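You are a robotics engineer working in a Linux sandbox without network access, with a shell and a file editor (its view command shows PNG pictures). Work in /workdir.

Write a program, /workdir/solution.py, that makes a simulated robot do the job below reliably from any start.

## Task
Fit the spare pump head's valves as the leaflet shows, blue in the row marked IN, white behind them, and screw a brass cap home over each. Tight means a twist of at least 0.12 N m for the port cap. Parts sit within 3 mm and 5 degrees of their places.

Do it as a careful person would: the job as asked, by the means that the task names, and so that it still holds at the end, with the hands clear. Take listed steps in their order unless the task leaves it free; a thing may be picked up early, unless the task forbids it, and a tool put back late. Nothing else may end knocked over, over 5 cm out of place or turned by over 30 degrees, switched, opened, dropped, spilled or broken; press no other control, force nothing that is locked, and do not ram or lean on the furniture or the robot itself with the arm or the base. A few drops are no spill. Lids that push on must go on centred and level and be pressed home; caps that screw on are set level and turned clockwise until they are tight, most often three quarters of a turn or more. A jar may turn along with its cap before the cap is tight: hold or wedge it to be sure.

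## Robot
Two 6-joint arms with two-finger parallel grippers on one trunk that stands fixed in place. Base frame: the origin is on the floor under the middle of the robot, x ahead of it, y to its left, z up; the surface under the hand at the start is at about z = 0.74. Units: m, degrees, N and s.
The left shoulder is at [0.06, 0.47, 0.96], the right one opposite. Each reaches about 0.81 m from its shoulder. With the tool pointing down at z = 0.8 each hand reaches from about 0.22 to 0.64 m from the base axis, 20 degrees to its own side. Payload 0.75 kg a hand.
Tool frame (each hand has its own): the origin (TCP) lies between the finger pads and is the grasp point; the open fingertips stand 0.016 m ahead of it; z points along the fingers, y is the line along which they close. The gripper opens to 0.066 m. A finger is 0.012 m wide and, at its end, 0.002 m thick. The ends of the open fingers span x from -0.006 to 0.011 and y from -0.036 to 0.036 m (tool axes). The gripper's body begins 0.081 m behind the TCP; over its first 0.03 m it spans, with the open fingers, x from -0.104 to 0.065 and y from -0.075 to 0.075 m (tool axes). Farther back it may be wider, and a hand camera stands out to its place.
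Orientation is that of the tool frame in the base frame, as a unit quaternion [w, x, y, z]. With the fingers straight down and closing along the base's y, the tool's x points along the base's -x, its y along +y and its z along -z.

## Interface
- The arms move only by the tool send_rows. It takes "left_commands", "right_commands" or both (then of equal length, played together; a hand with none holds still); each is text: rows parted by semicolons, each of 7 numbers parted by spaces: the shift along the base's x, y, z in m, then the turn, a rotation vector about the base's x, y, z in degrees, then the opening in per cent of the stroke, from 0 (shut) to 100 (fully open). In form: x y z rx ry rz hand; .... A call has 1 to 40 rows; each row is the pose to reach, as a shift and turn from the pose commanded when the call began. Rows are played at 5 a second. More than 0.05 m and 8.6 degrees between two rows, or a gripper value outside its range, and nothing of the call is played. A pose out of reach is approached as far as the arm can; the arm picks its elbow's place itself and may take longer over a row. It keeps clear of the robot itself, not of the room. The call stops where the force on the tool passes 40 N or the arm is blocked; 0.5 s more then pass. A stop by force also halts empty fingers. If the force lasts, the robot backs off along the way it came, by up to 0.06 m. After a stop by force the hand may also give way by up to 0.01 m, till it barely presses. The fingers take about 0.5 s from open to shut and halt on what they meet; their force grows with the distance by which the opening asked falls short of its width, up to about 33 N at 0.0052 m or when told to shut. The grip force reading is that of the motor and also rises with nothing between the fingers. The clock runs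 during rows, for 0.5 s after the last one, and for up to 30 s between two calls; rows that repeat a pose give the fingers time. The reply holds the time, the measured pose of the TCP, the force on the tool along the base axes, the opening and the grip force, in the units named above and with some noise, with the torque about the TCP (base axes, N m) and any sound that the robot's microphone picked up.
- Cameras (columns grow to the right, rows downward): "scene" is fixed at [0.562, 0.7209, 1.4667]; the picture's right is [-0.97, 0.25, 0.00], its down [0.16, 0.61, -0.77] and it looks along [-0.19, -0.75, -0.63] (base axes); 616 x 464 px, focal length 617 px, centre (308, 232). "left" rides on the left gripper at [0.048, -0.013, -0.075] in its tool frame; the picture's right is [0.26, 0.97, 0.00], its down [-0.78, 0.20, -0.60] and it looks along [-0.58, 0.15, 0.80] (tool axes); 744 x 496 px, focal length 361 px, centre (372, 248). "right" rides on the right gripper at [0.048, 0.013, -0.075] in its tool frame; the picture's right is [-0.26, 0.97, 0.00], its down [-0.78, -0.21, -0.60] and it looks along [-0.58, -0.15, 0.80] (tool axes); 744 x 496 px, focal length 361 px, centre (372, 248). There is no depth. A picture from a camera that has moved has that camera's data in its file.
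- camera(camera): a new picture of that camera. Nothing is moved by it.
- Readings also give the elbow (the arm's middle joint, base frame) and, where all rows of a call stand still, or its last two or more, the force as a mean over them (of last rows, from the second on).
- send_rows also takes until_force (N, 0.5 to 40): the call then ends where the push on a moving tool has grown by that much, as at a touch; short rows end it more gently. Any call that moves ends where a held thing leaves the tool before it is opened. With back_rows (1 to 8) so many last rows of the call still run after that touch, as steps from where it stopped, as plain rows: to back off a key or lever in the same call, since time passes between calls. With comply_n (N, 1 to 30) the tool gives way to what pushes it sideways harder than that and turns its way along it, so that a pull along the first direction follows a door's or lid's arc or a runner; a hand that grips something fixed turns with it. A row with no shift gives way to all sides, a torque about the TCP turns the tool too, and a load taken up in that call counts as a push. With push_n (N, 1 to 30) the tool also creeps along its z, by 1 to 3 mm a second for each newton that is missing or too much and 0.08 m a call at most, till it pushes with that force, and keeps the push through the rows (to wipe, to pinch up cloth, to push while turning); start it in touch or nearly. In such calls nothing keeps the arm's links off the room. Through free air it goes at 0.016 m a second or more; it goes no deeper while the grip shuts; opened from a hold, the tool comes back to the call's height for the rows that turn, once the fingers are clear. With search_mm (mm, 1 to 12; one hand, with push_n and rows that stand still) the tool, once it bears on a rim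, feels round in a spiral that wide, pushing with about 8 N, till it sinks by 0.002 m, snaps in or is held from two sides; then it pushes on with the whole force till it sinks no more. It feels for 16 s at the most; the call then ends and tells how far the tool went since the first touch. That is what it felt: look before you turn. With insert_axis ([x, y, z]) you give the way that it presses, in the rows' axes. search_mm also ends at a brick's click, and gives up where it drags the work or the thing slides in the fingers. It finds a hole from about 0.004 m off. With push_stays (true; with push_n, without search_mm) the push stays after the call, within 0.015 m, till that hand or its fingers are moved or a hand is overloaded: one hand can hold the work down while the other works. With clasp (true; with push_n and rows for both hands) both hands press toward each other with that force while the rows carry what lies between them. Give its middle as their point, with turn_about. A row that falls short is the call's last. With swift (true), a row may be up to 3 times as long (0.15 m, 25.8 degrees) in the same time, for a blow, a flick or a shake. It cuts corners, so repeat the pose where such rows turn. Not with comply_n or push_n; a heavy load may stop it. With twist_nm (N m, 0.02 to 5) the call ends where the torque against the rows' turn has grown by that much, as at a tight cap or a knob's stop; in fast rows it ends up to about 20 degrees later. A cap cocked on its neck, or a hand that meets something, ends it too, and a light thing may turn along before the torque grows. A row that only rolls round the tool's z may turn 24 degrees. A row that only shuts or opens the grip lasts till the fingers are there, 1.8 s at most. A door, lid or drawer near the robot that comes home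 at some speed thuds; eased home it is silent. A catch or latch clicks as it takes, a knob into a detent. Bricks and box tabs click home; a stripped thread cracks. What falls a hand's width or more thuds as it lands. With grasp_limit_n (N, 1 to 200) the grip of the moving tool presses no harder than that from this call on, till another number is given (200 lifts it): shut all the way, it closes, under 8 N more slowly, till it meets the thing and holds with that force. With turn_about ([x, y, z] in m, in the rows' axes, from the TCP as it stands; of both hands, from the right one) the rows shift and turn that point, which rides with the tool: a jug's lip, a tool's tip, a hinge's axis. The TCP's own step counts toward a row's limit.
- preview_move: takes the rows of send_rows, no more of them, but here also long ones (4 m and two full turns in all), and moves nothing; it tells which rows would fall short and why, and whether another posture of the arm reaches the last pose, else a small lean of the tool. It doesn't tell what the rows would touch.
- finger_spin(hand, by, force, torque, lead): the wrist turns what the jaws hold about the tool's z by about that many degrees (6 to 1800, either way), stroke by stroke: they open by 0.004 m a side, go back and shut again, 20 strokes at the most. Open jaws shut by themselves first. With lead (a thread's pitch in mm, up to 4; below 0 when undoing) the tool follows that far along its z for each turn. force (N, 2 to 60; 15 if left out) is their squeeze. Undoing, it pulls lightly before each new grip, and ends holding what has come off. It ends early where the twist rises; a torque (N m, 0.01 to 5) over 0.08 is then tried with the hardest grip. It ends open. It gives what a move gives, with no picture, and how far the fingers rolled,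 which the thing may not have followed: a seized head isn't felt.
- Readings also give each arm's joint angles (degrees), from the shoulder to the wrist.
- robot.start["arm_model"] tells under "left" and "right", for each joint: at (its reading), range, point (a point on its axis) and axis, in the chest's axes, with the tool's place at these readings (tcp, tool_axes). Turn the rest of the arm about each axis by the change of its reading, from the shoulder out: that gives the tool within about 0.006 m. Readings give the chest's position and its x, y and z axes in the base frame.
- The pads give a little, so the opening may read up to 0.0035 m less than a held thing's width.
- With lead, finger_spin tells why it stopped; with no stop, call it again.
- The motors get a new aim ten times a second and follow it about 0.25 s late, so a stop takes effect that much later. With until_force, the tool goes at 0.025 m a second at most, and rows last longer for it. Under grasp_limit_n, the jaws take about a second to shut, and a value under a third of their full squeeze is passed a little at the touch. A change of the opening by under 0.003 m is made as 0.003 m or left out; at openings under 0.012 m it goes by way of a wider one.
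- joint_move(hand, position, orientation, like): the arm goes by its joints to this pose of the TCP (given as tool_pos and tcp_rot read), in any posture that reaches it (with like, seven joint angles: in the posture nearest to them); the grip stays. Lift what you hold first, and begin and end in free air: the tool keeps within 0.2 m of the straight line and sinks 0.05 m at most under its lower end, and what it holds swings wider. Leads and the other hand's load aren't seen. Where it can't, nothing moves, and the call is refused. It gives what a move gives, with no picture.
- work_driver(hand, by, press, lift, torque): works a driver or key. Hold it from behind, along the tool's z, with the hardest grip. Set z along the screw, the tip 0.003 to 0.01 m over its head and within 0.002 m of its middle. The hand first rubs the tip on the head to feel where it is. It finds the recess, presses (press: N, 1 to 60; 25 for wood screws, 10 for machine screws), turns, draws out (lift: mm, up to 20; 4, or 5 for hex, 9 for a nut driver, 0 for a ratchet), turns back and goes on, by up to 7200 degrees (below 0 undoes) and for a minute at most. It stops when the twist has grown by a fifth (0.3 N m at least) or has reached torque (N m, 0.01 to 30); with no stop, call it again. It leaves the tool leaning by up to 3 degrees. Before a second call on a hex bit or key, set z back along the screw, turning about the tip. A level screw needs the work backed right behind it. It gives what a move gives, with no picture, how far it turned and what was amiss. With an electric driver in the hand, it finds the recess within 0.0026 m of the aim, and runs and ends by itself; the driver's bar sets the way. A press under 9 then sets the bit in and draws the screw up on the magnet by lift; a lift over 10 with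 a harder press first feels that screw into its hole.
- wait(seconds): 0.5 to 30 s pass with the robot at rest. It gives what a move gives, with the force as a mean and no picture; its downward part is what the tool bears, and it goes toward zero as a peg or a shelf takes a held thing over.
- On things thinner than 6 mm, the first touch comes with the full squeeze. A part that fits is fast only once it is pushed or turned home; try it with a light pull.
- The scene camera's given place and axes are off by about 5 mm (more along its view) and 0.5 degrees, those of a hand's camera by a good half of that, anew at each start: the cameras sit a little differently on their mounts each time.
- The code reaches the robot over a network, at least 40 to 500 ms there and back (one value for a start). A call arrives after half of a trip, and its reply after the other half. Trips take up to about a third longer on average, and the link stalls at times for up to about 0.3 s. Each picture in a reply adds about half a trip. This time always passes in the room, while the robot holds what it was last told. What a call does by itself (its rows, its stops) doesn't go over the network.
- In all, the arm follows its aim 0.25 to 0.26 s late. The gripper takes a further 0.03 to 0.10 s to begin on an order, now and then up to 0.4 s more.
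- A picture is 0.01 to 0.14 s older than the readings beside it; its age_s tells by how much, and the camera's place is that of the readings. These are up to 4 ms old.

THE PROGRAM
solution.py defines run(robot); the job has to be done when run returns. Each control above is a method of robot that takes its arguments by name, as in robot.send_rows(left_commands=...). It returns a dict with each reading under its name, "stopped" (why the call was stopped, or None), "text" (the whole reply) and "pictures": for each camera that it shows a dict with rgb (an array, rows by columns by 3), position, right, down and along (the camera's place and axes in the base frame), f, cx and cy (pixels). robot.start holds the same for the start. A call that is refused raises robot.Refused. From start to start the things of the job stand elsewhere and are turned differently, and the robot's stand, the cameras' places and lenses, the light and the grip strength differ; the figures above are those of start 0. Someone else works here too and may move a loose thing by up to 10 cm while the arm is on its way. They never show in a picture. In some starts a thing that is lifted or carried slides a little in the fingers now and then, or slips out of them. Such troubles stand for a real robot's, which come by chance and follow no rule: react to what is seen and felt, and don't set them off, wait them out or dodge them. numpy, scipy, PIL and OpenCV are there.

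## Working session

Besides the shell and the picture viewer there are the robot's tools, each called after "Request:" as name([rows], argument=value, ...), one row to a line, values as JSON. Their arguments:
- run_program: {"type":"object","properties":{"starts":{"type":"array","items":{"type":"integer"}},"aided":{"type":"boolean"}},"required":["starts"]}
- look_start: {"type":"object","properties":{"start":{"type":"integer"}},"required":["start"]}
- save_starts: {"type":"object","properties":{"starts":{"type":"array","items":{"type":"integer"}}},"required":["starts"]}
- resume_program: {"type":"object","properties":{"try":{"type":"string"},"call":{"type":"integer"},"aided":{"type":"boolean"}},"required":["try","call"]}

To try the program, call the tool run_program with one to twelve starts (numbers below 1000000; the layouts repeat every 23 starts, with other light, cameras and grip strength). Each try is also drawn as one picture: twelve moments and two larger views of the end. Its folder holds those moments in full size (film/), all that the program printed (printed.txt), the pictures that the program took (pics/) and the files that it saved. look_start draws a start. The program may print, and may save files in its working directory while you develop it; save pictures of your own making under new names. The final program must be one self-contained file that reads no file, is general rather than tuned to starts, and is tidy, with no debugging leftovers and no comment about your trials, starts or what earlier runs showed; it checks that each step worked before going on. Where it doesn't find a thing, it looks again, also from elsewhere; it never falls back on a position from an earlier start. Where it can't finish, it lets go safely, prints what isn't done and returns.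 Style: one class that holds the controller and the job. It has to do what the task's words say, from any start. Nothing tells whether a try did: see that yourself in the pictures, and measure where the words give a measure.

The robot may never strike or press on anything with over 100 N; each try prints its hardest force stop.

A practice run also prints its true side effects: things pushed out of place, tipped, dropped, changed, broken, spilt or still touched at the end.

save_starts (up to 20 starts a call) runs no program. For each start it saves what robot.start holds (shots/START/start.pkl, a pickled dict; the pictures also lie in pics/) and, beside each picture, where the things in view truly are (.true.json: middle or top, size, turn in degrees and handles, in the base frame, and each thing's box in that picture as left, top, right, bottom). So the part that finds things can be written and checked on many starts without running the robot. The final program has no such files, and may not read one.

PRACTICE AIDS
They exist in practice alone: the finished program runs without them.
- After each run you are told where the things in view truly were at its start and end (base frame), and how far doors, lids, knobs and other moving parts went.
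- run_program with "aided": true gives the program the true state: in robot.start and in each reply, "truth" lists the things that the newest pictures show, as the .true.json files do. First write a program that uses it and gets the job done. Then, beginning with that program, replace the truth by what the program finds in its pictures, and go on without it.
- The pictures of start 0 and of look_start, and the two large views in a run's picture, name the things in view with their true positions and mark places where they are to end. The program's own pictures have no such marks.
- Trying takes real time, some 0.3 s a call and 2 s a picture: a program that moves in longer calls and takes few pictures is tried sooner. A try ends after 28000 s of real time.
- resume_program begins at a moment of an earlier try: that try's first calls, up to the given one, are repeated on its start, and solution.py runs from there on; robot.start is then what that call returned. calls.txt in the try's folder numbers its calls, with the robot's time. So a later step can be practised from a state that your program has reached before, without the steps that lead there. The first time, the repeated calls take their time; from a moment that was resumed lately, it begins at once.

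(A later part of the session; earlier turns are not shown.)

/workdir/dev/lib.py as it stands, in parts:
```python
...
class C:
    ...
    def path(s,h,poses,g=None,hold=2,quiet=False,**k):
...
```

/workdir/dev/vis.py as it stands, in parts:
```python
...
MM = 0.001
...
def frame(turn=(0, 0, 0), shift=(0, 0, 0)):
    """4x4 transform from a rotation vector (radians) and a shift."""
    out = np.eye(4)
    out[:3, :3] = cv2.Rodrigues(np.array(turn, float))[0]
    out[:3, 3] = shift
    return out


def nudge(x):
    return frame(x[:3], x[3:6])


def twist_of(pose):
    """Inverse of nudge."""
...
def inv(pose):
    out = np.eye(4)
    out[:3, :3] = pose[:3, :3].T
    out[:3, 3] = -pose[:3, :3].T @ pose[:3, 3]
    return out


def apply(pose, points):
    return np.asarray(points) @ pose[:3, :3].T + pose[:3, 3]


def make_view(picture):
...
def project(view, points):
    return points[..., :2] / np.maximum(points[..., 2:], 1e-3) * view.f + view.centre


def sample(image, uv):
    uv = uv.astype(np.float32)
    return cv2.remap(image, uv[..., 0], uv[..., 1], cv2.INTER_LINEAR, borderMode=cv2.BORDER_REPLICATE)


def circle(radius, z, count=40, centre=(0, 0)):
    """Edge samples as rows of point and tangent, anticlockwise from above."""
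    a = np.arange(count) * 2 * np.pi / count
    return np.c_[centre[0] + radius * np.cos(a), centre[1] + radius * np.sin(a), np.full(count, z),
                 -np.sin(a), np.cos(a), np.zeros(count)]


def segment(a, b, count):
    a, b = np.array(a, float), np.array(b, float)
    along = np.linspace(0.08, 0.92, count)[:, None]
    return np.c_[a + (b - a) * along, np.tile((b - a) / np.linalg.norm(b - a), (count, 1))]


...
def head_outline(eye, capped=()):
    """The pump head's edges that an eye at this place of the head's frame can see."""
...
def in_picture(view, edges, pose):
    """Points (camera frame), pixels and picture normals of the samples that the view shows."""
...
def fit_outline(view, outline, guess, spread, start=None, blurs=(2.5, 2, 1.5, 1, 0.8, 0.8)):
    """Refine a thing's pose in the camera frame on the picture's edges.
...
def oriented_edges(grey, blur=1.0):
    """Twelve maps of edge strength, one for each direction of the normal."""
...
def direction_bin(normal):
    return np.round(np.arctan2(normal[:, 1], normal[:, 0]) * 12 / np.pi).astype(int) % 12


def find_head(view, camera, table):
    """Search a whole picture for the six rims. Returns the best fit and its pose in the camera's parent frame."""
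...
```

```bash
cd /workdir
cat >> dev/vis.py <<'E'


def search_outline(view, outline, guess, spread, reach, tries=3):
    """Like fit_outline, but first slides the outline over the picture by up to reach pixels."""
    _, points, uv, normal = in_picture(view, outline(inv(guess)[:3, 3]), guess)
    if len(uv) < 12:
        return fit_outline(view, outline, guess, spread)
    low = np.floor(uv.min(0)).astype(int) - reach - 14
    size = np.ceil(uv.max(0)).astype(int) + reach + 15 - low
    grid = np.dstack(np.meshgrid(np.arange(size[0]), np.arange(size[1]))) + low
    maps = oriented_edges(sample(view.log.mean(2), grid)) * (sample(view.hidden, grid) == 0)
    votes = sum(maps[k, v - reach:v + reach + 1, u - reach:u + reach + 1]
                for k, (u, v) in zip(direction_bin(normal), np.round(uv - low).astype(int)))
    peaks = np.argwhere(votes == ndimage.maximum_filter(votes, 5))
    peaks = peaks[np.argsort(-votes[tuple(peaks.T)])[:tries], ::-1] - reach
    metres = np.median(points[:, 2]) / view.f
    starts = [guess] + [frame(shift=np.r_[peak * metres, 0]) @ guess for peak in peaks if np.abs(peak).max() > 2]
    return max((fit_outline(view, outline, guess, spread, start) for start in starts), key=lambda fit: fit.score)


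def finger_outline(width):
    """Silhouette edges of both fingers in the tool's frame."""
    lines = [([-1.8, -0.13, 15.5], [7.85, -0.13, 15.5], 10), ([-1.8, -0.13, 15.5], [-16.2, 3.8, -25], 24),
             ([7.85, 2.47, 15.5], [14.1, 15.4, -15], 24)]
    place = lambda p, side: (np.array(p) * MM + [0, width / 2, 0]) * [1, side, 1]
    return np.vstack([segment(place(a, side), place(b, side), n) for a, b, n in lines for side in (-1, 1)])


def hide_fingers(view, mount, width):
    """Mark the part of a hand camera's picture that the fingers cover."""
    hull = np.array([[-1.8, -0.1, 15.5], [7.85, -0.1, 15.5], [7.85, 2.5, 15.5], [-29, 7.4, -61], [17.5, 22.5, -32],
                     [27, 5, -45], [31, 5, -58], [31, 25, -58], [27, 25, -45], [-20, 40, -61]]) * MM
    for side in (-1, 1):
        uv = project(view, apply(inv(mount), (hull + [0, width / 2, 0]) * [1, side, 1]))
        cv2.fillConvexPoly(view.hidden, cv2.convexHull(np.round(uv).astype(np.int32)), 1)
    view.hidden = cv2.dilate(view.hidden, np.ones((9, 9)))
E
cat > dev/ctl.py <<'E'
from vis import *

JOINTS = [0, 1, 3, 4, 5, 6]
STROKE = 0.066
DOWN = np.diag([-1.0, 1, -1, 1])
MOUNT = np.array([[0.2561, -0.7757, -0.5767, 0.0482], [0.9667, 0.2055, 0.1528, -0.01274],
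                  [0, -0.5966, 0.8026, -0.0746], [0, 0, 0, 1]])
RAD = np.pi / 180


def tool_pose(point, heading, tilt, pinch=(0, 0, 0)):
    """The tool leaning towards a heading (degrees), jaws level, with its own point pinch at point."""
    return frame((0, 0, heading * RAD), point) @ frame((0, -tilt * RAD, 0)) @ DOWN @ frame(shift=-np.array(pinch))


def raised(pose, height):
    return frame(shift=(0, 0, height)) @ pose


def between(a, b, share):
    turn = twist_of(inv(a) @ b)[:3]
    out = a @ frame(turn * share)
    out[:3, 3] += (b[:3, 3] - a[:3, 3]) * share
    return out


def line(a, b, pace=0.025, swing=6):
    change = twist_of(inv(a) @ b)
    count = int(max(np.linalg.norm(change[3:]) / pace, np.linalg.norm(change[:3]) / (swing * RAD))) + 1
    return [between(a, b, (i + 1) / count) for i in range(count)]


class Ctl:
    def __init__(self, robot):
        self.robot = robot
        self.reply = robot.start
        self.head = None
        self.capped = set()
        self.arms = {name: self.make_arm(name) for name in ("left", "right")}
        for arm in self.arms.values():
            self.read(arm)
            arm.aim = arm.reading

    # ---- arm model

    def make_arm(self, name):
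        start = self.robot.start
        model = start["arm_model"][name]
        chest = np.eye(4)
        chest[:3] = np.vstack([start["chest axes"], start["chest position"]]).T
        tool = np.eye(4)
        tool[:3] = np.vstack([model["tool_axes"], model["tcp"]]).T
        axes = np.array(model["axis"])[JOINTS] @ chest[:3, :3].T
        side = 1 if name == "left" else -1
        mount = np.diag([1, side, 1, 1]) @ MOUNT @ np.diag([side, 1, 1, 1])
        points = apply(chest, np.array(model["point"])[JOINTS])
        spread = np.r_[np.array([0.7, 1, 1, 2, 2, 3]) * RAD, np.array([1.5, 2, 6, 6]) * RAD, [0.2 * RAD] * 3, [0.001] * 3,
                       0.012, 0.012, 0.003, 1.0 * RAD, [0.1 * RAD] * 3, [0.0004] * 3]
        return SimpleNamespace(
            name=name, side=side, zero=np.radians(model["at"])[JOINTS], limits=np.radians(model["range"])[JOINTS],
            axes=axes / np.linalg.norm(axes, axis=1, keepdims=True), points=points, shoulder=points[1],
            tool=nudge(twist_of(chest @ tool)), mount=nudge(twist_of(mount)), errors=np.zeros(26),
            doubt=np.diag(spread ** 2), spread=spread, opening=STROKE, slack=np.zeros((2, 6)), held=None, sightings=0)

    @staticmethod
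    def chain(arm, q):
        """The tool's pose at these joint angles, with the joints' axes and a point on each."""
        pose, axes, points = np.eye(4), [], []
        for axis, point, angle in zip(arm.axes, arm.points, q - arm.zero):
            axes.append(pose[:3, :3] @ axis)
            points.append(pose[:3, :3] @ point + pose[:3, 3])
            joint = frame(axis * angle)
            joint[:3, 3] = point - joint[:3, :3] @ point
            pose = pose @ joint
        return pose @ arm.tool, np.array(axes), np.array(points)

    def levers(self, arm, q):
        """The lever of the hand's weight about each joint."""
        pose, axes, points = self.chain(arm, q)
        arms = apply(pose, [0, 0, -0.1]) - points
        return arms[:, 0] * axes[:, 1] - arms[:, 1] * axes[:, 0]

    def jacobian(self, arm, q):
        """The tool's turn and shift in its own axes for each joint."""
        pose, axes, points = self.chain(arm, q)
        return np.hstack([axes @ pose[:3, :3], np.cross(axes, pose[:3, 3] - points) @ pose[:3, :3]]).T

    def true_pose(self, arm, q=None, errors=None):
        """Where the tool truly is in the pump head's frame when the motors read q."""
        q = arm.q if q is None else q
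        e = arm.errors if errors is None else errors
        bent = q + e[:6] + np.r_[0, e[6:10], 0] * self.levers(arm, q)
        head = self.head @ frame((0, 0, e[19]), e[16:19])
        return inv(head) @ self.chain(arm, bent)[0] @ nudge(e[10:16] + e[20:26])

    def solve(self, arm, pose, q):
        """The motor readings near q that put the tool truly at a pose, or None."""
        for _ in range(25):
            miss = twist_of(inv(self.true_pose(arm, q)) @ pose)
            if np.abs(miss).max() < 2e-5:
                return q
            jacobian = self.jacobian(arm, q + arm.errors[:6])
            step = np.linalg.solve(jacobian.T @ jacobian + 1e-6 * np.eye(6), jacobian.T @ miss)
            q = q + step / max(1, np.abs(step).max() / 0.3)
        return None

    def read(self, arm):
        get = lambda key: np.array(self.reply[f"{arm.name}_{key}"], float)
        w, *vector = get("tcp_rot")
        arm.reading = frame(np.array(vector) * 2 * np.arctan2(np.linalg.norm(vector), w) / np.linalg.norm(vector),
                            get("tool_pos"))
        q = np.radians(get("joint angles"))[JOINTS]
        weight = np.array([0.5 / 0.03 / RAD] * 3 + [1 / 0.00006] * 3)
        jacobian = self.jacobian(arm, q) * weight[:, None]
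        miss = twist_of(inv(self.chain(arm, q)[0]) @ arm.reading) * weight
        arm.q = q + np.linalg.solve(jacobian.T @ jacobian + np.eye(6) / (0.03 * RAD) ** 2, jacobian.T @ miss)
        arm.width = float(get("grip_width"))

    # ---- motion

    def lead(self, arm, q, way):
        """How far a joint's aim has to lie beyond it to move it one way (way = 1 or -1) or hold it (0)."""
        lever = self.levers(arm, q)
        sag = np.array([0, 2.65, 1.15, 0, 1.0, 0]) * lever
        band = np.array([0.16, 0.45, 0.25, 0.12, 0.27, 0.2]) + np.array([0, 1.37, 0.35, 0, 0, 0]) * np.abs(lever)
        learnt = arm.slack.mean(0) + way * (arm.slack[1] - arm.slack[0]) / 2
        return (way * band - sag) * RAD + learnt

    def send(self, arm, aims, openings, **options):
        """Play commanded poses. Returns why the robot stopped, or None."""
        rows, last = [], arm.aim
        for aim, opening in zip(aims, openings):
            rows += [(pose, opening) for pose in line(last, aim, 0.045, 8)]
            last = aim
        while rows:
            batch, rows = rows[:40], rows[40:]
            text = ";".join(" ".join(f"{v:.5f}" for v in (
                *(pose[:3, 3] - arm.aim[:3, 3]), *twist_of(pose @ inv(arm.aim))[:3] / RAD, 100 * opening / STROKE))
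                for pose, opening in batch)
            self.reply = self.robot.send_rows(**{f"{arm.name}_commands": text}, **options)
            self.read(arm)
            arm.aim, arm.opening = batch[-1]
            if self.reply["stopped"]:
                arm.aim = arm.reading
                return self.reply["stopped"]
        return None

    def follow(self, arm, poses, opening=None, learn=True, **options):
        """Take the tool through true poses, leading each joint by its friction and sag."""
        q, aims, way, travel = arm.q, [], np.zeros(6), np.zeros(6)
        for pose in poses:
            goal = self.solve(arm, pose, q)
            if goal is None:
                raise RuntimeError("a pose is out of reach")
            turn = np.where(np.abs(goal - q) > 0.02 * RAD, np.sign(goal - q), 0)
            travel = np.where(turn * travel < 0, 0, travel) + goal - q
            q, way = goal, turn
            aims.append(self.chain(arm, q + self.lead(arm, q, way))[0])
        aims += [aims[-1]] * 3 + [self.chain(arm, q + self.lead(arm, q, np.zeros(6)))[0]]
        stop = self.send(arm, aims, [arm.opening if opening is None else opening] * len(aims), **options)
        if learn and not stop:
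            for j in np.flatnonzero(way):
                arm.slack[int(way[j] > 0), j] += 0.5 * np.clip(q[j] - arm.q[j], -0.5 * RAD, 0.5 * RAD)
        self.last = (way, (arm.q - q) / RAD)
        return stop

    def move(self, arm, pose, pace=0.025, **options):
        return self.follow(arm, line(self.true_pose(arm), pose, pace), **options)

    def jump(self, arm, pose):
        """Go by the joints to a pose of the base frame, which also makes the commanded pose known."""
        turn = twist_of(pose)[:3]
        angle = np.linalg.norm(turn)
        self.reply = self.robot.joint_move(
            hand=arm.name, position=pose[:3, 3].tolist(), like=self.reply[f"{arm.name}_joint angles"],
            orientation=[float(np.cos(angle / 2)), *(turn / angle * np.sin(angle / 2)).tolist()])
        self.read(arm)
        arm.aim = arm.reading if self.reply["stopped"] else pose

    # ---- looking

    def look(self, arm):
        view = make_view(self.robot.camera(camera=arm.name)["pictures"][arm.name])
        hide_fingers(view, arm.mount, arm.width)
        return view

    def fit_mount(self, arm, view):
        """Find how the hand's camera sits from the fingers' outline."""
        edges = finger_outline(arm.width)
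        fit = search_outline(view, lambda eye: edges, inv(arm.mount), [0.15 * RAD] * 3 + [0.003] * 3, 36, 5)
        fit = fit_outline(view, lambda eye: edges, inv(arm.mount), [0.15 * RAD] * 3 + [0.003] * 3, fit.pose, (3, 2, 1, 1))
        if fit.share > 0.6:
            arm.mount = inv(fit.pose)
        return fit

    def sight_head(self, arm, view):
        """Measure the head in a hand camera's picture and correct the arm's model by it."""
        arm.errors[20:] = 0
        arm.doubt[20:], arm.doubt[:, 20:] = 0, 0
        arm.doubt[20:, 20:] = np.diag(arm.spread[20:] ** 2)
        seen = lambda errors: inv(self.true_pose(arm, errors=errors) @ arm.mount)
        guess = seen(arm.errors)
        slope = np.array([twist_of(inv(guess) @ seen(arm.errors + e * 1e-5)) for e in np.eye(26)]).T / 1e-5
        spread = 2 * np.sqrt(np.diag(slope @ arm.doubt @ slope.T)) + ([0.2 * RAD] * 3 + [0.001] * 3)
        outline = lambda eye: head_outline(eye, self.capped)
        if arm.sightings == 0:
            fit = find_head(view, self.head @ inv(guess), self.head[2, 3])
            if (inv(guess) @ fit.pose)[0, 0] < 0:
                fit.pose = fit.pose @ frame((0, 0, np.pi))
            fit = fit_outline(view, outline, fit.pose, spread)
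        else:
            fit = search_outline(view, outline, guess, spread, 16)
        if fit.share < 0.5 or fit.count < 60:
            return fit
        noise = np.linalg.inv(fit.info + np.eye(6)) + np.diag([0.03 * RAD] * 3 + [0.0001] * 3) ** 2
        gain = arm.doubt @ slope.T @ np.linalg.inv(slope @ arm.doubt @ slope.T + noise)
        change = np.zeros(26)
        for _ in range(3):
            change = gain @ (twist_of(inv(seen(arm.errors + change)) @ fit.pose) + slope @ change)
        fit.jump = twist_of(self.true_pose(arm) @ inv(self.true_pose(arm, errors=arm.errors + change)))
        fit.tool = twist_of(inv(self.true_pose(arm)) @ self.true_pose(arm, errors=arm.errors + change))
        arm.errors += change
        arm.doubt -= gain @ slope @ arm.doubt
        arm.sightings += 1
        return fit
E
cat > dev/dbg.py <<'E'
import pickle, numpy as np, cv2
from vis import *
np.set_printoptions(suppress=True,linewidth=220,formatter={'float':lambda x:'%.2f'%x})
def six(x): return np.r_[np.degrees(x[:3]),x[3:]*1000]
def overlay(view,items,name,crop=None,sc=1):
    im=cv2.resize(np.clip(view.rgb,0,255).astype('u1'),None,fx=sc,fy=sc,interpolation=cv2.INTER_CUBIC)
    cs,_=cv2.findContours(cv2.resize(view.hidden,None,fx=sc,fy=sc),cv2.RETR_LIST,cv2.CHAIN_APPROX_SIMPLE); cv2.drawContours(im,cs,-1,(120,0,120),1)
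    for (outline,pose),col in zip(items,[(0,255,0),(255,0,0),(0,255,255),(255,0,255)]*5):
        for u,v in in_picture(view,outline(inv(pose)[:3,3]),pose)[2]*sc+(sc-1)/2: cv2.circle(im,(int(round(u)),int(round(v))),1,col,-1)
    if crop: im=im[crop[1]*sc:crop[3]*sc,crop[0]*sc:crop[2]*sc]
    if name: cv2.imwrite(name,im[...,::-1])
    return im[...,::-1]
E
cat > solution.py <<'E'
import sys; sys.path.insert(0,'/workdir/dev')
from ctl import *; from dbg import *
import time
def run(robot):
    c=Ctl(robot); out=[]
    for a in c.arms.values():
        m0=a.mount; f=c.fit_mount(a,make_view(robot.start['pictures'][a.name])); print(a.name,f.share,(a.mount-m0)[:3,3]*1000)
    for n in ('right','left'):
        a=c.arms[n]; c.jump(a,tool_pose([.28,.33*a.side,1.05],-25*a.side,0))
    v=make_view(robot.camera(camera='scene')['pictures']['scene']); f=find_head(v,v.pose,.74); T=v.pose@f.pose
    c.head=frame((0,0,np.arctan2(T[1,0],T[0,0])+np.pi),(T[0,3],T[1,3],.74))
    a=c.arms['left']
    def go(p,hd,t,n=1,sight=True,tag=''):
        P=tool_pose(np.array(p)*MM,hd,t)
        for i in range(n):
            t0=time.process_time(); s=c.move(a,P); print('move',p,hd,t,s,six(twist_of(inv(P)@c.true_pose(a))),c.last[0].astype(int),c.last[1],'%.2f'%(time.process_time()-t0))
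        v=c.look(a)
        if sight:
            t0=time.process_time(); f=c.sight_head(a,v); print('  sight %.2f %d'%(f.share,f.count),six(f.tool) if hasattr(f,'tool') else None,'%.2f'%(time.process_time()-t0))
            overlay(v,[(head_outline,f.pose)],'o%02d.png'%len(out))
        out.append(dict(view=v,cam=c.true_pose(a)@a.mount,tag=tag))
    go((0,-80,240),90,15); go((0,-40,140),90,25); go((0,0,90),60,30,3); go((0,0,90),120,30,3); go((0,25,65),90,25,4); go((48,-25,65),90,25,4)
    truth=robot.start['truth']
    for name,k in (('port cap',3),('inlet valve',0),('outlet valve',1)):
        t=[t for t in truth if t['name']==name][k]; p=apply(inv(c.head),t['centre'])*1000; print(name,t['centre'],t['yaw'],p)
        go((p[0],p[1]-10,100),90,20,sight=False,tag=name)
        for z,tl in ((50,10),(50,30),(50,45)):
            go((p[0],p[1],z),90 if k!=1 else 60,tl,2,sight=False,tag=name)
        go((p[0],p[1]-10,100),90,20,sight=False,tag=name)
    print(a.slack/RAD, a.errors[:10]/RAD)
    pickle.dump((out,c.head,a),open('out.pkl','wb'))
E
```

```text
(no output)
```

Request:
run_program(starts=[0], aided=true)

```text
start 0: the program ran to its end; ended at 107 s after 64 calls; force stops 0; side effects: none; picture: runs/008_start0/film.png
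truly, at the start (base frame, m): inlet valve middle [0.575, 0.164, 0.753], turned -171.0 degrees; inlet valve middle [0.614, 0.112, 0.753], turned -98.0 degrees; inlet valve middle [0.661, 0.084, 0.753], turned 91.0 degrees; outlet valve middle [0.428, -0.146, 0.753], turned -130.0 degrees; outlet valve middle [0.375, -0.048, 0.753], turned -83.0 degrees; outlet valve middle [0.413, -0.076, 0.753], turned -173.0 degrees; port cap middle [0.391, 0.195, 0.751], turned -135.0 degrees; port cap middle [0.479, 0.17, 0.751], turned 38.0 degrees; port cap middle [0.375, 0.127, 0.751], turned -136.0 degrees; port cap middle [0.436, 0.114, 0.751], turned 21.0 degrees; port cap middle [0.376, 0.027, 0.751], turned -169.0 degrees; port cap middle [0.306, 0.043, 0.751], turned -155.0 degrees; nozzle kit box middle [0.612, 0.23, 0.75], turned -42.0 degrees; brown mailer right inner wall middle [0.63, 0.34, 0.741], turned to -0.0 degrees (shut 90.0, open 0.0)
truly, at the end (base frame, m): inlet valve middle [0.575, 0.164, 0.753], turned -171.0 degrees; inlet valve middle [0.614, 0.112, 0.753], turned -98.0 degrees; inlet valve middle [0.661, 0.084, 0.753], turned 91.0 degrees; outlet valve middle [0.428, -0.146, 0.753], turned -130.0 degrees; outlet valve middle [0.375, -0.048, 0.753], turned -83.0 degrees; outlet valve middle [0.413, -0.076, 0.753], turned -173.0 degrees; port cap middle [0.391, 0.195, 0.751], turned -135.0 degrees; port cap middle [0.479, 0.17, 0.751], turned 38.0 degrees; port cap middle [0.375, 0.127, 0.751], turned -136.0 degrees; port cap middle [0.436, 0.114, 0.751], turned 21.0 degrees; port cap middle [0.376, 0.027, 0.751], turned -169.0 degrees; port cap middle [0.306, 0.043, 0.751], turned -155.0 degrees; tap lever middle [0.465, -0.489, 1.02], turned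 to -0.0 degrees (shut 0.0, open 90.0); leaflet middle [0.692, -0.083, 0.873], turned -131.0 degrees; nozzle kit box middle [0.612, 0.23, 0.75], turned -42.0 degrees
truly, parts that move: brown mailer right inner wall turns from 90 (shut) to 0 (open) degrees: -0 at the start, -0 to -0 on the way, -0 at the end; tap lever turns from 0 (shut) to 90 (open) degrees: -0 at the start, -0 to -0 on the way, -0 at the end; brown mailer right back ear turns from 90 (shut) to 0 (open) degrees: 0 at the start, 0 to 0 on the way, 0 at the end; brown mailer right lid wing turns from 90 (shut) to 0 (open) degrees: 0 at the start, 0 to 0 on the way, 0 at the end
at64(-51.00757665975231), 50) 90 30 None [-0.63 5.20 -0.41 -3.36 4.95 -10.04] [-1 -1  1  1 -1 -1] [0.14 0.50 -5.17 -7.15 8.90 7.16] 0.04
move (np.float64(-143.85252798206582), np.float64(-51.00757665975231), 50) 90 30 None [-0.65 5.06 -0.36 -4.02 5.80 -11.56] [-1 -1  1  1 -1 -1] [0.04 0.28 -5.06 -7.06 8.89 6.96] 0.01
move (np.float64(-143.85252798206582), np.float64(-51.00757665975231), 50) 90 45 None [-1.16 6.51 -0.71 5.14 4.37 -4.85] [-1  1  1  1 -1 -1] [0.32 -0.55 -2.69 -38.70 2.53 39.19] 0.03
move (np.float64(-143.85252798206582), np.float64(-51.00757665975231), 50) 90 45 None [-1.21 6.60 -0.59 9.45 6.84 -5.17] [-1  1  1  1 -1 -1] [-0.06 -0.53 -2.05 -36.98 2.22 37.00] 0.02
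move (np.float64(-143.85252798206582), np.float64(-61.00757665975231), 100) 90 20 None [-0.14 5.77 -0.16 1.97 2.98 0.89] [ 1  1 -1 -1  1  1] [0.26 3.46 -7.42 -2.84 9.36 2.42] 0.03
outlet valve [0.375, -0.048, 0.753] -83.0 [147.52 -44.43 13.00]
move (np.float64(147.5247492874233), np.float64(-54.42864885811143), 100) 90 20 None [0.30 5.82 0.09 -1.14 2.78 -0.98] [ 1  1 -1 -1  1  1] [-0.97 3.62 -8.33 3.20 10.04 -3.21] 0.07
move (np.float64(147.5247492874233), np.float64(-44.42864885811143), 50) 60 10 None [0.37 5.34 0.33 2.19 2.25 -4.52] [-1  1 -1  1  1 -1] [0.11 5.02 -11.25 -1.47 11.42 0.53] 0.03
move (np.float64(147.5247492874233), np.float64(-44.42864885811143), 50) 60 10 None [0.30 4.08 0.32 -2.64 3.62 -15.11] [-1 -1  1  1 -1 -1] [-0.03 3.82 -10.96 -1.14 11.12 0.35] 0.01
move (np.float64(147.5247492874233), np.float64(-44.42864885811143), 50) 60 30 None [-0.76 4.52 -0.43 -1.24 5.33 -11.43] [-1 -1  1  1 -1 -1] [0.05 -0.13 -3.68 -6.72 7.24 6.61] 0.06
move (np.float64(147.5247492874233), np.float64(-44.42864885811143), 50) 60 30 None [-0.41 5.39 -0.57 4.60 3.02 -5.98] [-1  1  1  1 -1 -1] [0.17 0.53 -3.61 -6.69 7.43 6.72] 0.02
move (np.float64(147.5247492874233), np.float64(-44.42864885811143), 50) 60 45 None [-2.38 6.89 -1.07 12.01 7.84 -6.18] [-1  1  1  1 -1 -1] [0.24 -0.78 -1.34 -33.98 1.18 34.50] 0.03
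move (np.float64(147.5247492874233), np.float64(-44.42864885811143), 50) 60 45 None [-1.72 7.46 -1.27 15.88 7.34 -6.92] [-1  1  1  1  1 -1] [-0.04 -0.81 -1.05 -33.28 1.99 33.70] 0.02
move (np.float64(147.5247492874233), np.float64(-54.42864885811143), 100) 90 20 None [0.58 5.74 0.20 2.69 1.34 -1.95] [ 1  1 -1 -1  1  1] [-0.80 2.71 -6.50 3.40 8.98 -3.22] 0.03
[[-0.96 -1.26 1.56 0.23 -2.76 -2.87]
 [0.08 -0.22 2.99 2.95 -2.10 -0.14]] [-0.55 0.34 0.19 1.76 -0.84 3.24 -0.60 0.13 1.23 0.21]
```

```bash
cd /workdir; head -32 $(ls -d runs/*/ | tail -1)printed.txt
```

```text
left 0.9281585404389199 [1.88 -1.27 1.60]
right 0.934769099392033 [1.47 1.31 -0.43]
move (0, -80, 240) 90 15 None [0.00 0.24 0.08 0.63 -0.44 2.32] [ 1  1 -1  1  1 -1] [0.05 0.22 0.04 -0.01 -0.03 -0.03] 0.07
  sight 0.68 535 [1.24 -0.46 -4.97 -1.45 4.95 2.55] 1.11
move (0, -40, 140) 90 25 None [-0.16 -0.20 0.07 -1.25 -0.19 -2.49] [ 1  1  1 -1 -1 -1] [0.08 -0.29 0.01 -0.27 0.08 0.20] 0.04
  sight 0.66 450 [-0.05 -0.16 -0.06 0.06 1.17 -0.67] 0.31
move (0, 0, 90) 60 30 None [0.07 0.24 0.05 0.84 -1.17 1.72] [-1  1 -1  1  1 -1] [0.13 0.17 -0.02 -0.18 0.03 0.14] 0.03
move (0, 0, 90) 60 30 None [0.04 0.08 0.08 1.96 -0.75 2.36] [-1 -1  1  1 -1 -1] [0.03 0.12 0.35 0.12 -0.36 -0.27] 0.01
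move (0, 0, 90) 60 30 None [0.16 0.16 -0.09 0.88 -0.65 0.44] [-1 -1 -1 -1  1  1] [0.00 0.02 0.07 0.02 0.14 0.05] 0.01
  sight 0.59 378 [0.08 -0.04 0.08 0.06 0.67 -0.32] 0.32
move (0, 0, 90) 120 30 None [0.11 0.06 -0.39 -0.32 0.23 -0.54] [ 1  1 -1 -1  1  1] [-0.06 -0.11 0.06 0.20 -0.02 0.19] 0.05
move (0, 0, 90) 120 30 None [0.09 0.12 -0.02 0.52 -1.34 -0.68] [ 1  1 -1 -1  1 -1] [0.12 0.01 -0.13 0.19 0.16 -0.04] 0.01
move (0, 0, 90) 120 30 None [0.10 -0.17 0.06 -0.14 -0.64 0.06] [-1  0  1 -1 -1  1] [0.05 -0.00 0.06 -0.12 -0.23 0.08] 0.01
  sight 0.69 352 [0.03 -0.06 -0.03 -0.02 -0.05 -0.11] 0.33
move (0, 25, 65) 90 25 None [0.10 0.21 0.10 0.32 1.10 2.07] [-1  1 -1  1  1 -1] [-0.15 0.53 -0.70 0.22 0.39 -0.37] 0.04
move (0, 25, 65) 90 25 None [0.04 -0.14 0.08 -0.16 -0.40 2.12] [ 1 -1  1 -1 -1  1] [0.03 0.36 -0.31 0.04 -0.19 -0.08] 0.02
move (0, 25, 65) 90 25 None [-0.11 -0.17 -0.20 -0.15 0.09 0.56] [-1 -1  1 -1  1  1] [0.03 0.01 0.11 -0.16 -0.29 0.33] 0.01
move (0, 25, 65) 90 25 None [-0.10 -0.16 -0.13 0.29 0.10 0.81] [-1  0 -1  1  1 -1] [0.03 -0.03 0.28 -0.15 -0.41 0.25] 0.01
  sight 0.63 273 [-0.00 0.06 -0.03 0.29 0.01 0.03] 0.34
move (48, -25, 65) 90 25 None [-0.03 0.10 0.15 -0.97 1.69 -0.95] [ 1 -1  1 -1 -1  1] [-0.18 -0.01 -0.28 0.13 0.39 -0.43] 0.02
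move (48, -25, 65) 90 25 None [-0.12 0.51 -0.06 2.02 0.29 -0.09] [ 1  0  1 -1 -1  1] [0.02 -0.04 0.09 -0.10 0.48 0.15] 0.01
move (48, -25, 65) 90 25 None [0.08 0.34 -0.14 1.40 -0.17 0.04] [ 0  1 -1  1 -1 -1] [-0.01 -0.02 0.07 0.21 0.28 -0.03] 0.01
move (48, -25, 65) 90 25 None [0.14 -0.36 -0.06 -0.95 -0.71 -0.13] [ 0  1 -1 -1 -1  1] [0.03 -0.06 0.11 0.13 -0.43 -0.02] 0.01
  sight 0.69 387 [-0.08 0.04 0.02 0.11 0.40 0.09] 0.37
port cap [0.436, 0.114, 0.751] 21.0 [-10.62 -114.81 11.00]
move (np.float64(-10.623977247573412), np.float64(-124.81316629880165), 100) 90 20 None [-0.24 -0.03 -0.04 -0.52 0.04 -1.22] [-1 -1  1  1  1 -1] [0.10 -0.14 -0.04 -0.47 0.15 0.52] 0.04
move (np.float64(-10.623977247573412), np.float64(-114.81316629880165), 50) 90 10 None [0.01 -0.08 -0.03 0.98 -0.12 -3.75] [ 0  1 -1  0  1  0] [0.01 -0.69 0.53 0.01 0.07 0.03] 0.02
move (np.float64(-10.623977247573412), np.float64(-114.81316629880165), 50) 90 10 None [-0.00 -0.17 0.27 -1.15 0.11 -1.71] [ 0  1 -1  0 -1 -1] [-0.01 -0.15 -0.11 0.01 0.09 -0.28] 0.01
move (np.float64(-10.623977247573412), np.float64(-114.81316629880165), 50) 90 30 None [-0.15 -0.01 -0.17 -0.38 1.46 -0.10] [-1 -1  1  1 -1 -1] [-0.13 0.00 -0.07 -0.37 0.06 0.41] 0.03
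move (np.float64(-10.623977247573412), np.float64(-114.81316629880165), 50) 90 30 None [-0.00 -0.08 -0.04 0.08 -0.96 -0.08] [ 1  0  1  1 -1 -1] [0.13 -0.03 0.10 -0.26 -0.16 0.42] 0.01
move (np.float64(-10.623977247573412), np.float64(-114.81316629880165), 50) 90 45 None [-0.58 6.95 0.22 -1.35 0.38 0.31] [-1  1  1  1 -1 -1] [0.32 -0.40 -4.53 24.06 11.96 -24.01] 0.03
move (np.float64(-10.623977247573412), np.float64(-114.81316629880165), 50) 90 45 None [-0.81 6.86 -0.05 5.59 1.67 -0.77] [-1  1  1  1 -1 -1] [0.22 -0.44 -3.10 2.06 10.45 -1.80] 0.03
```

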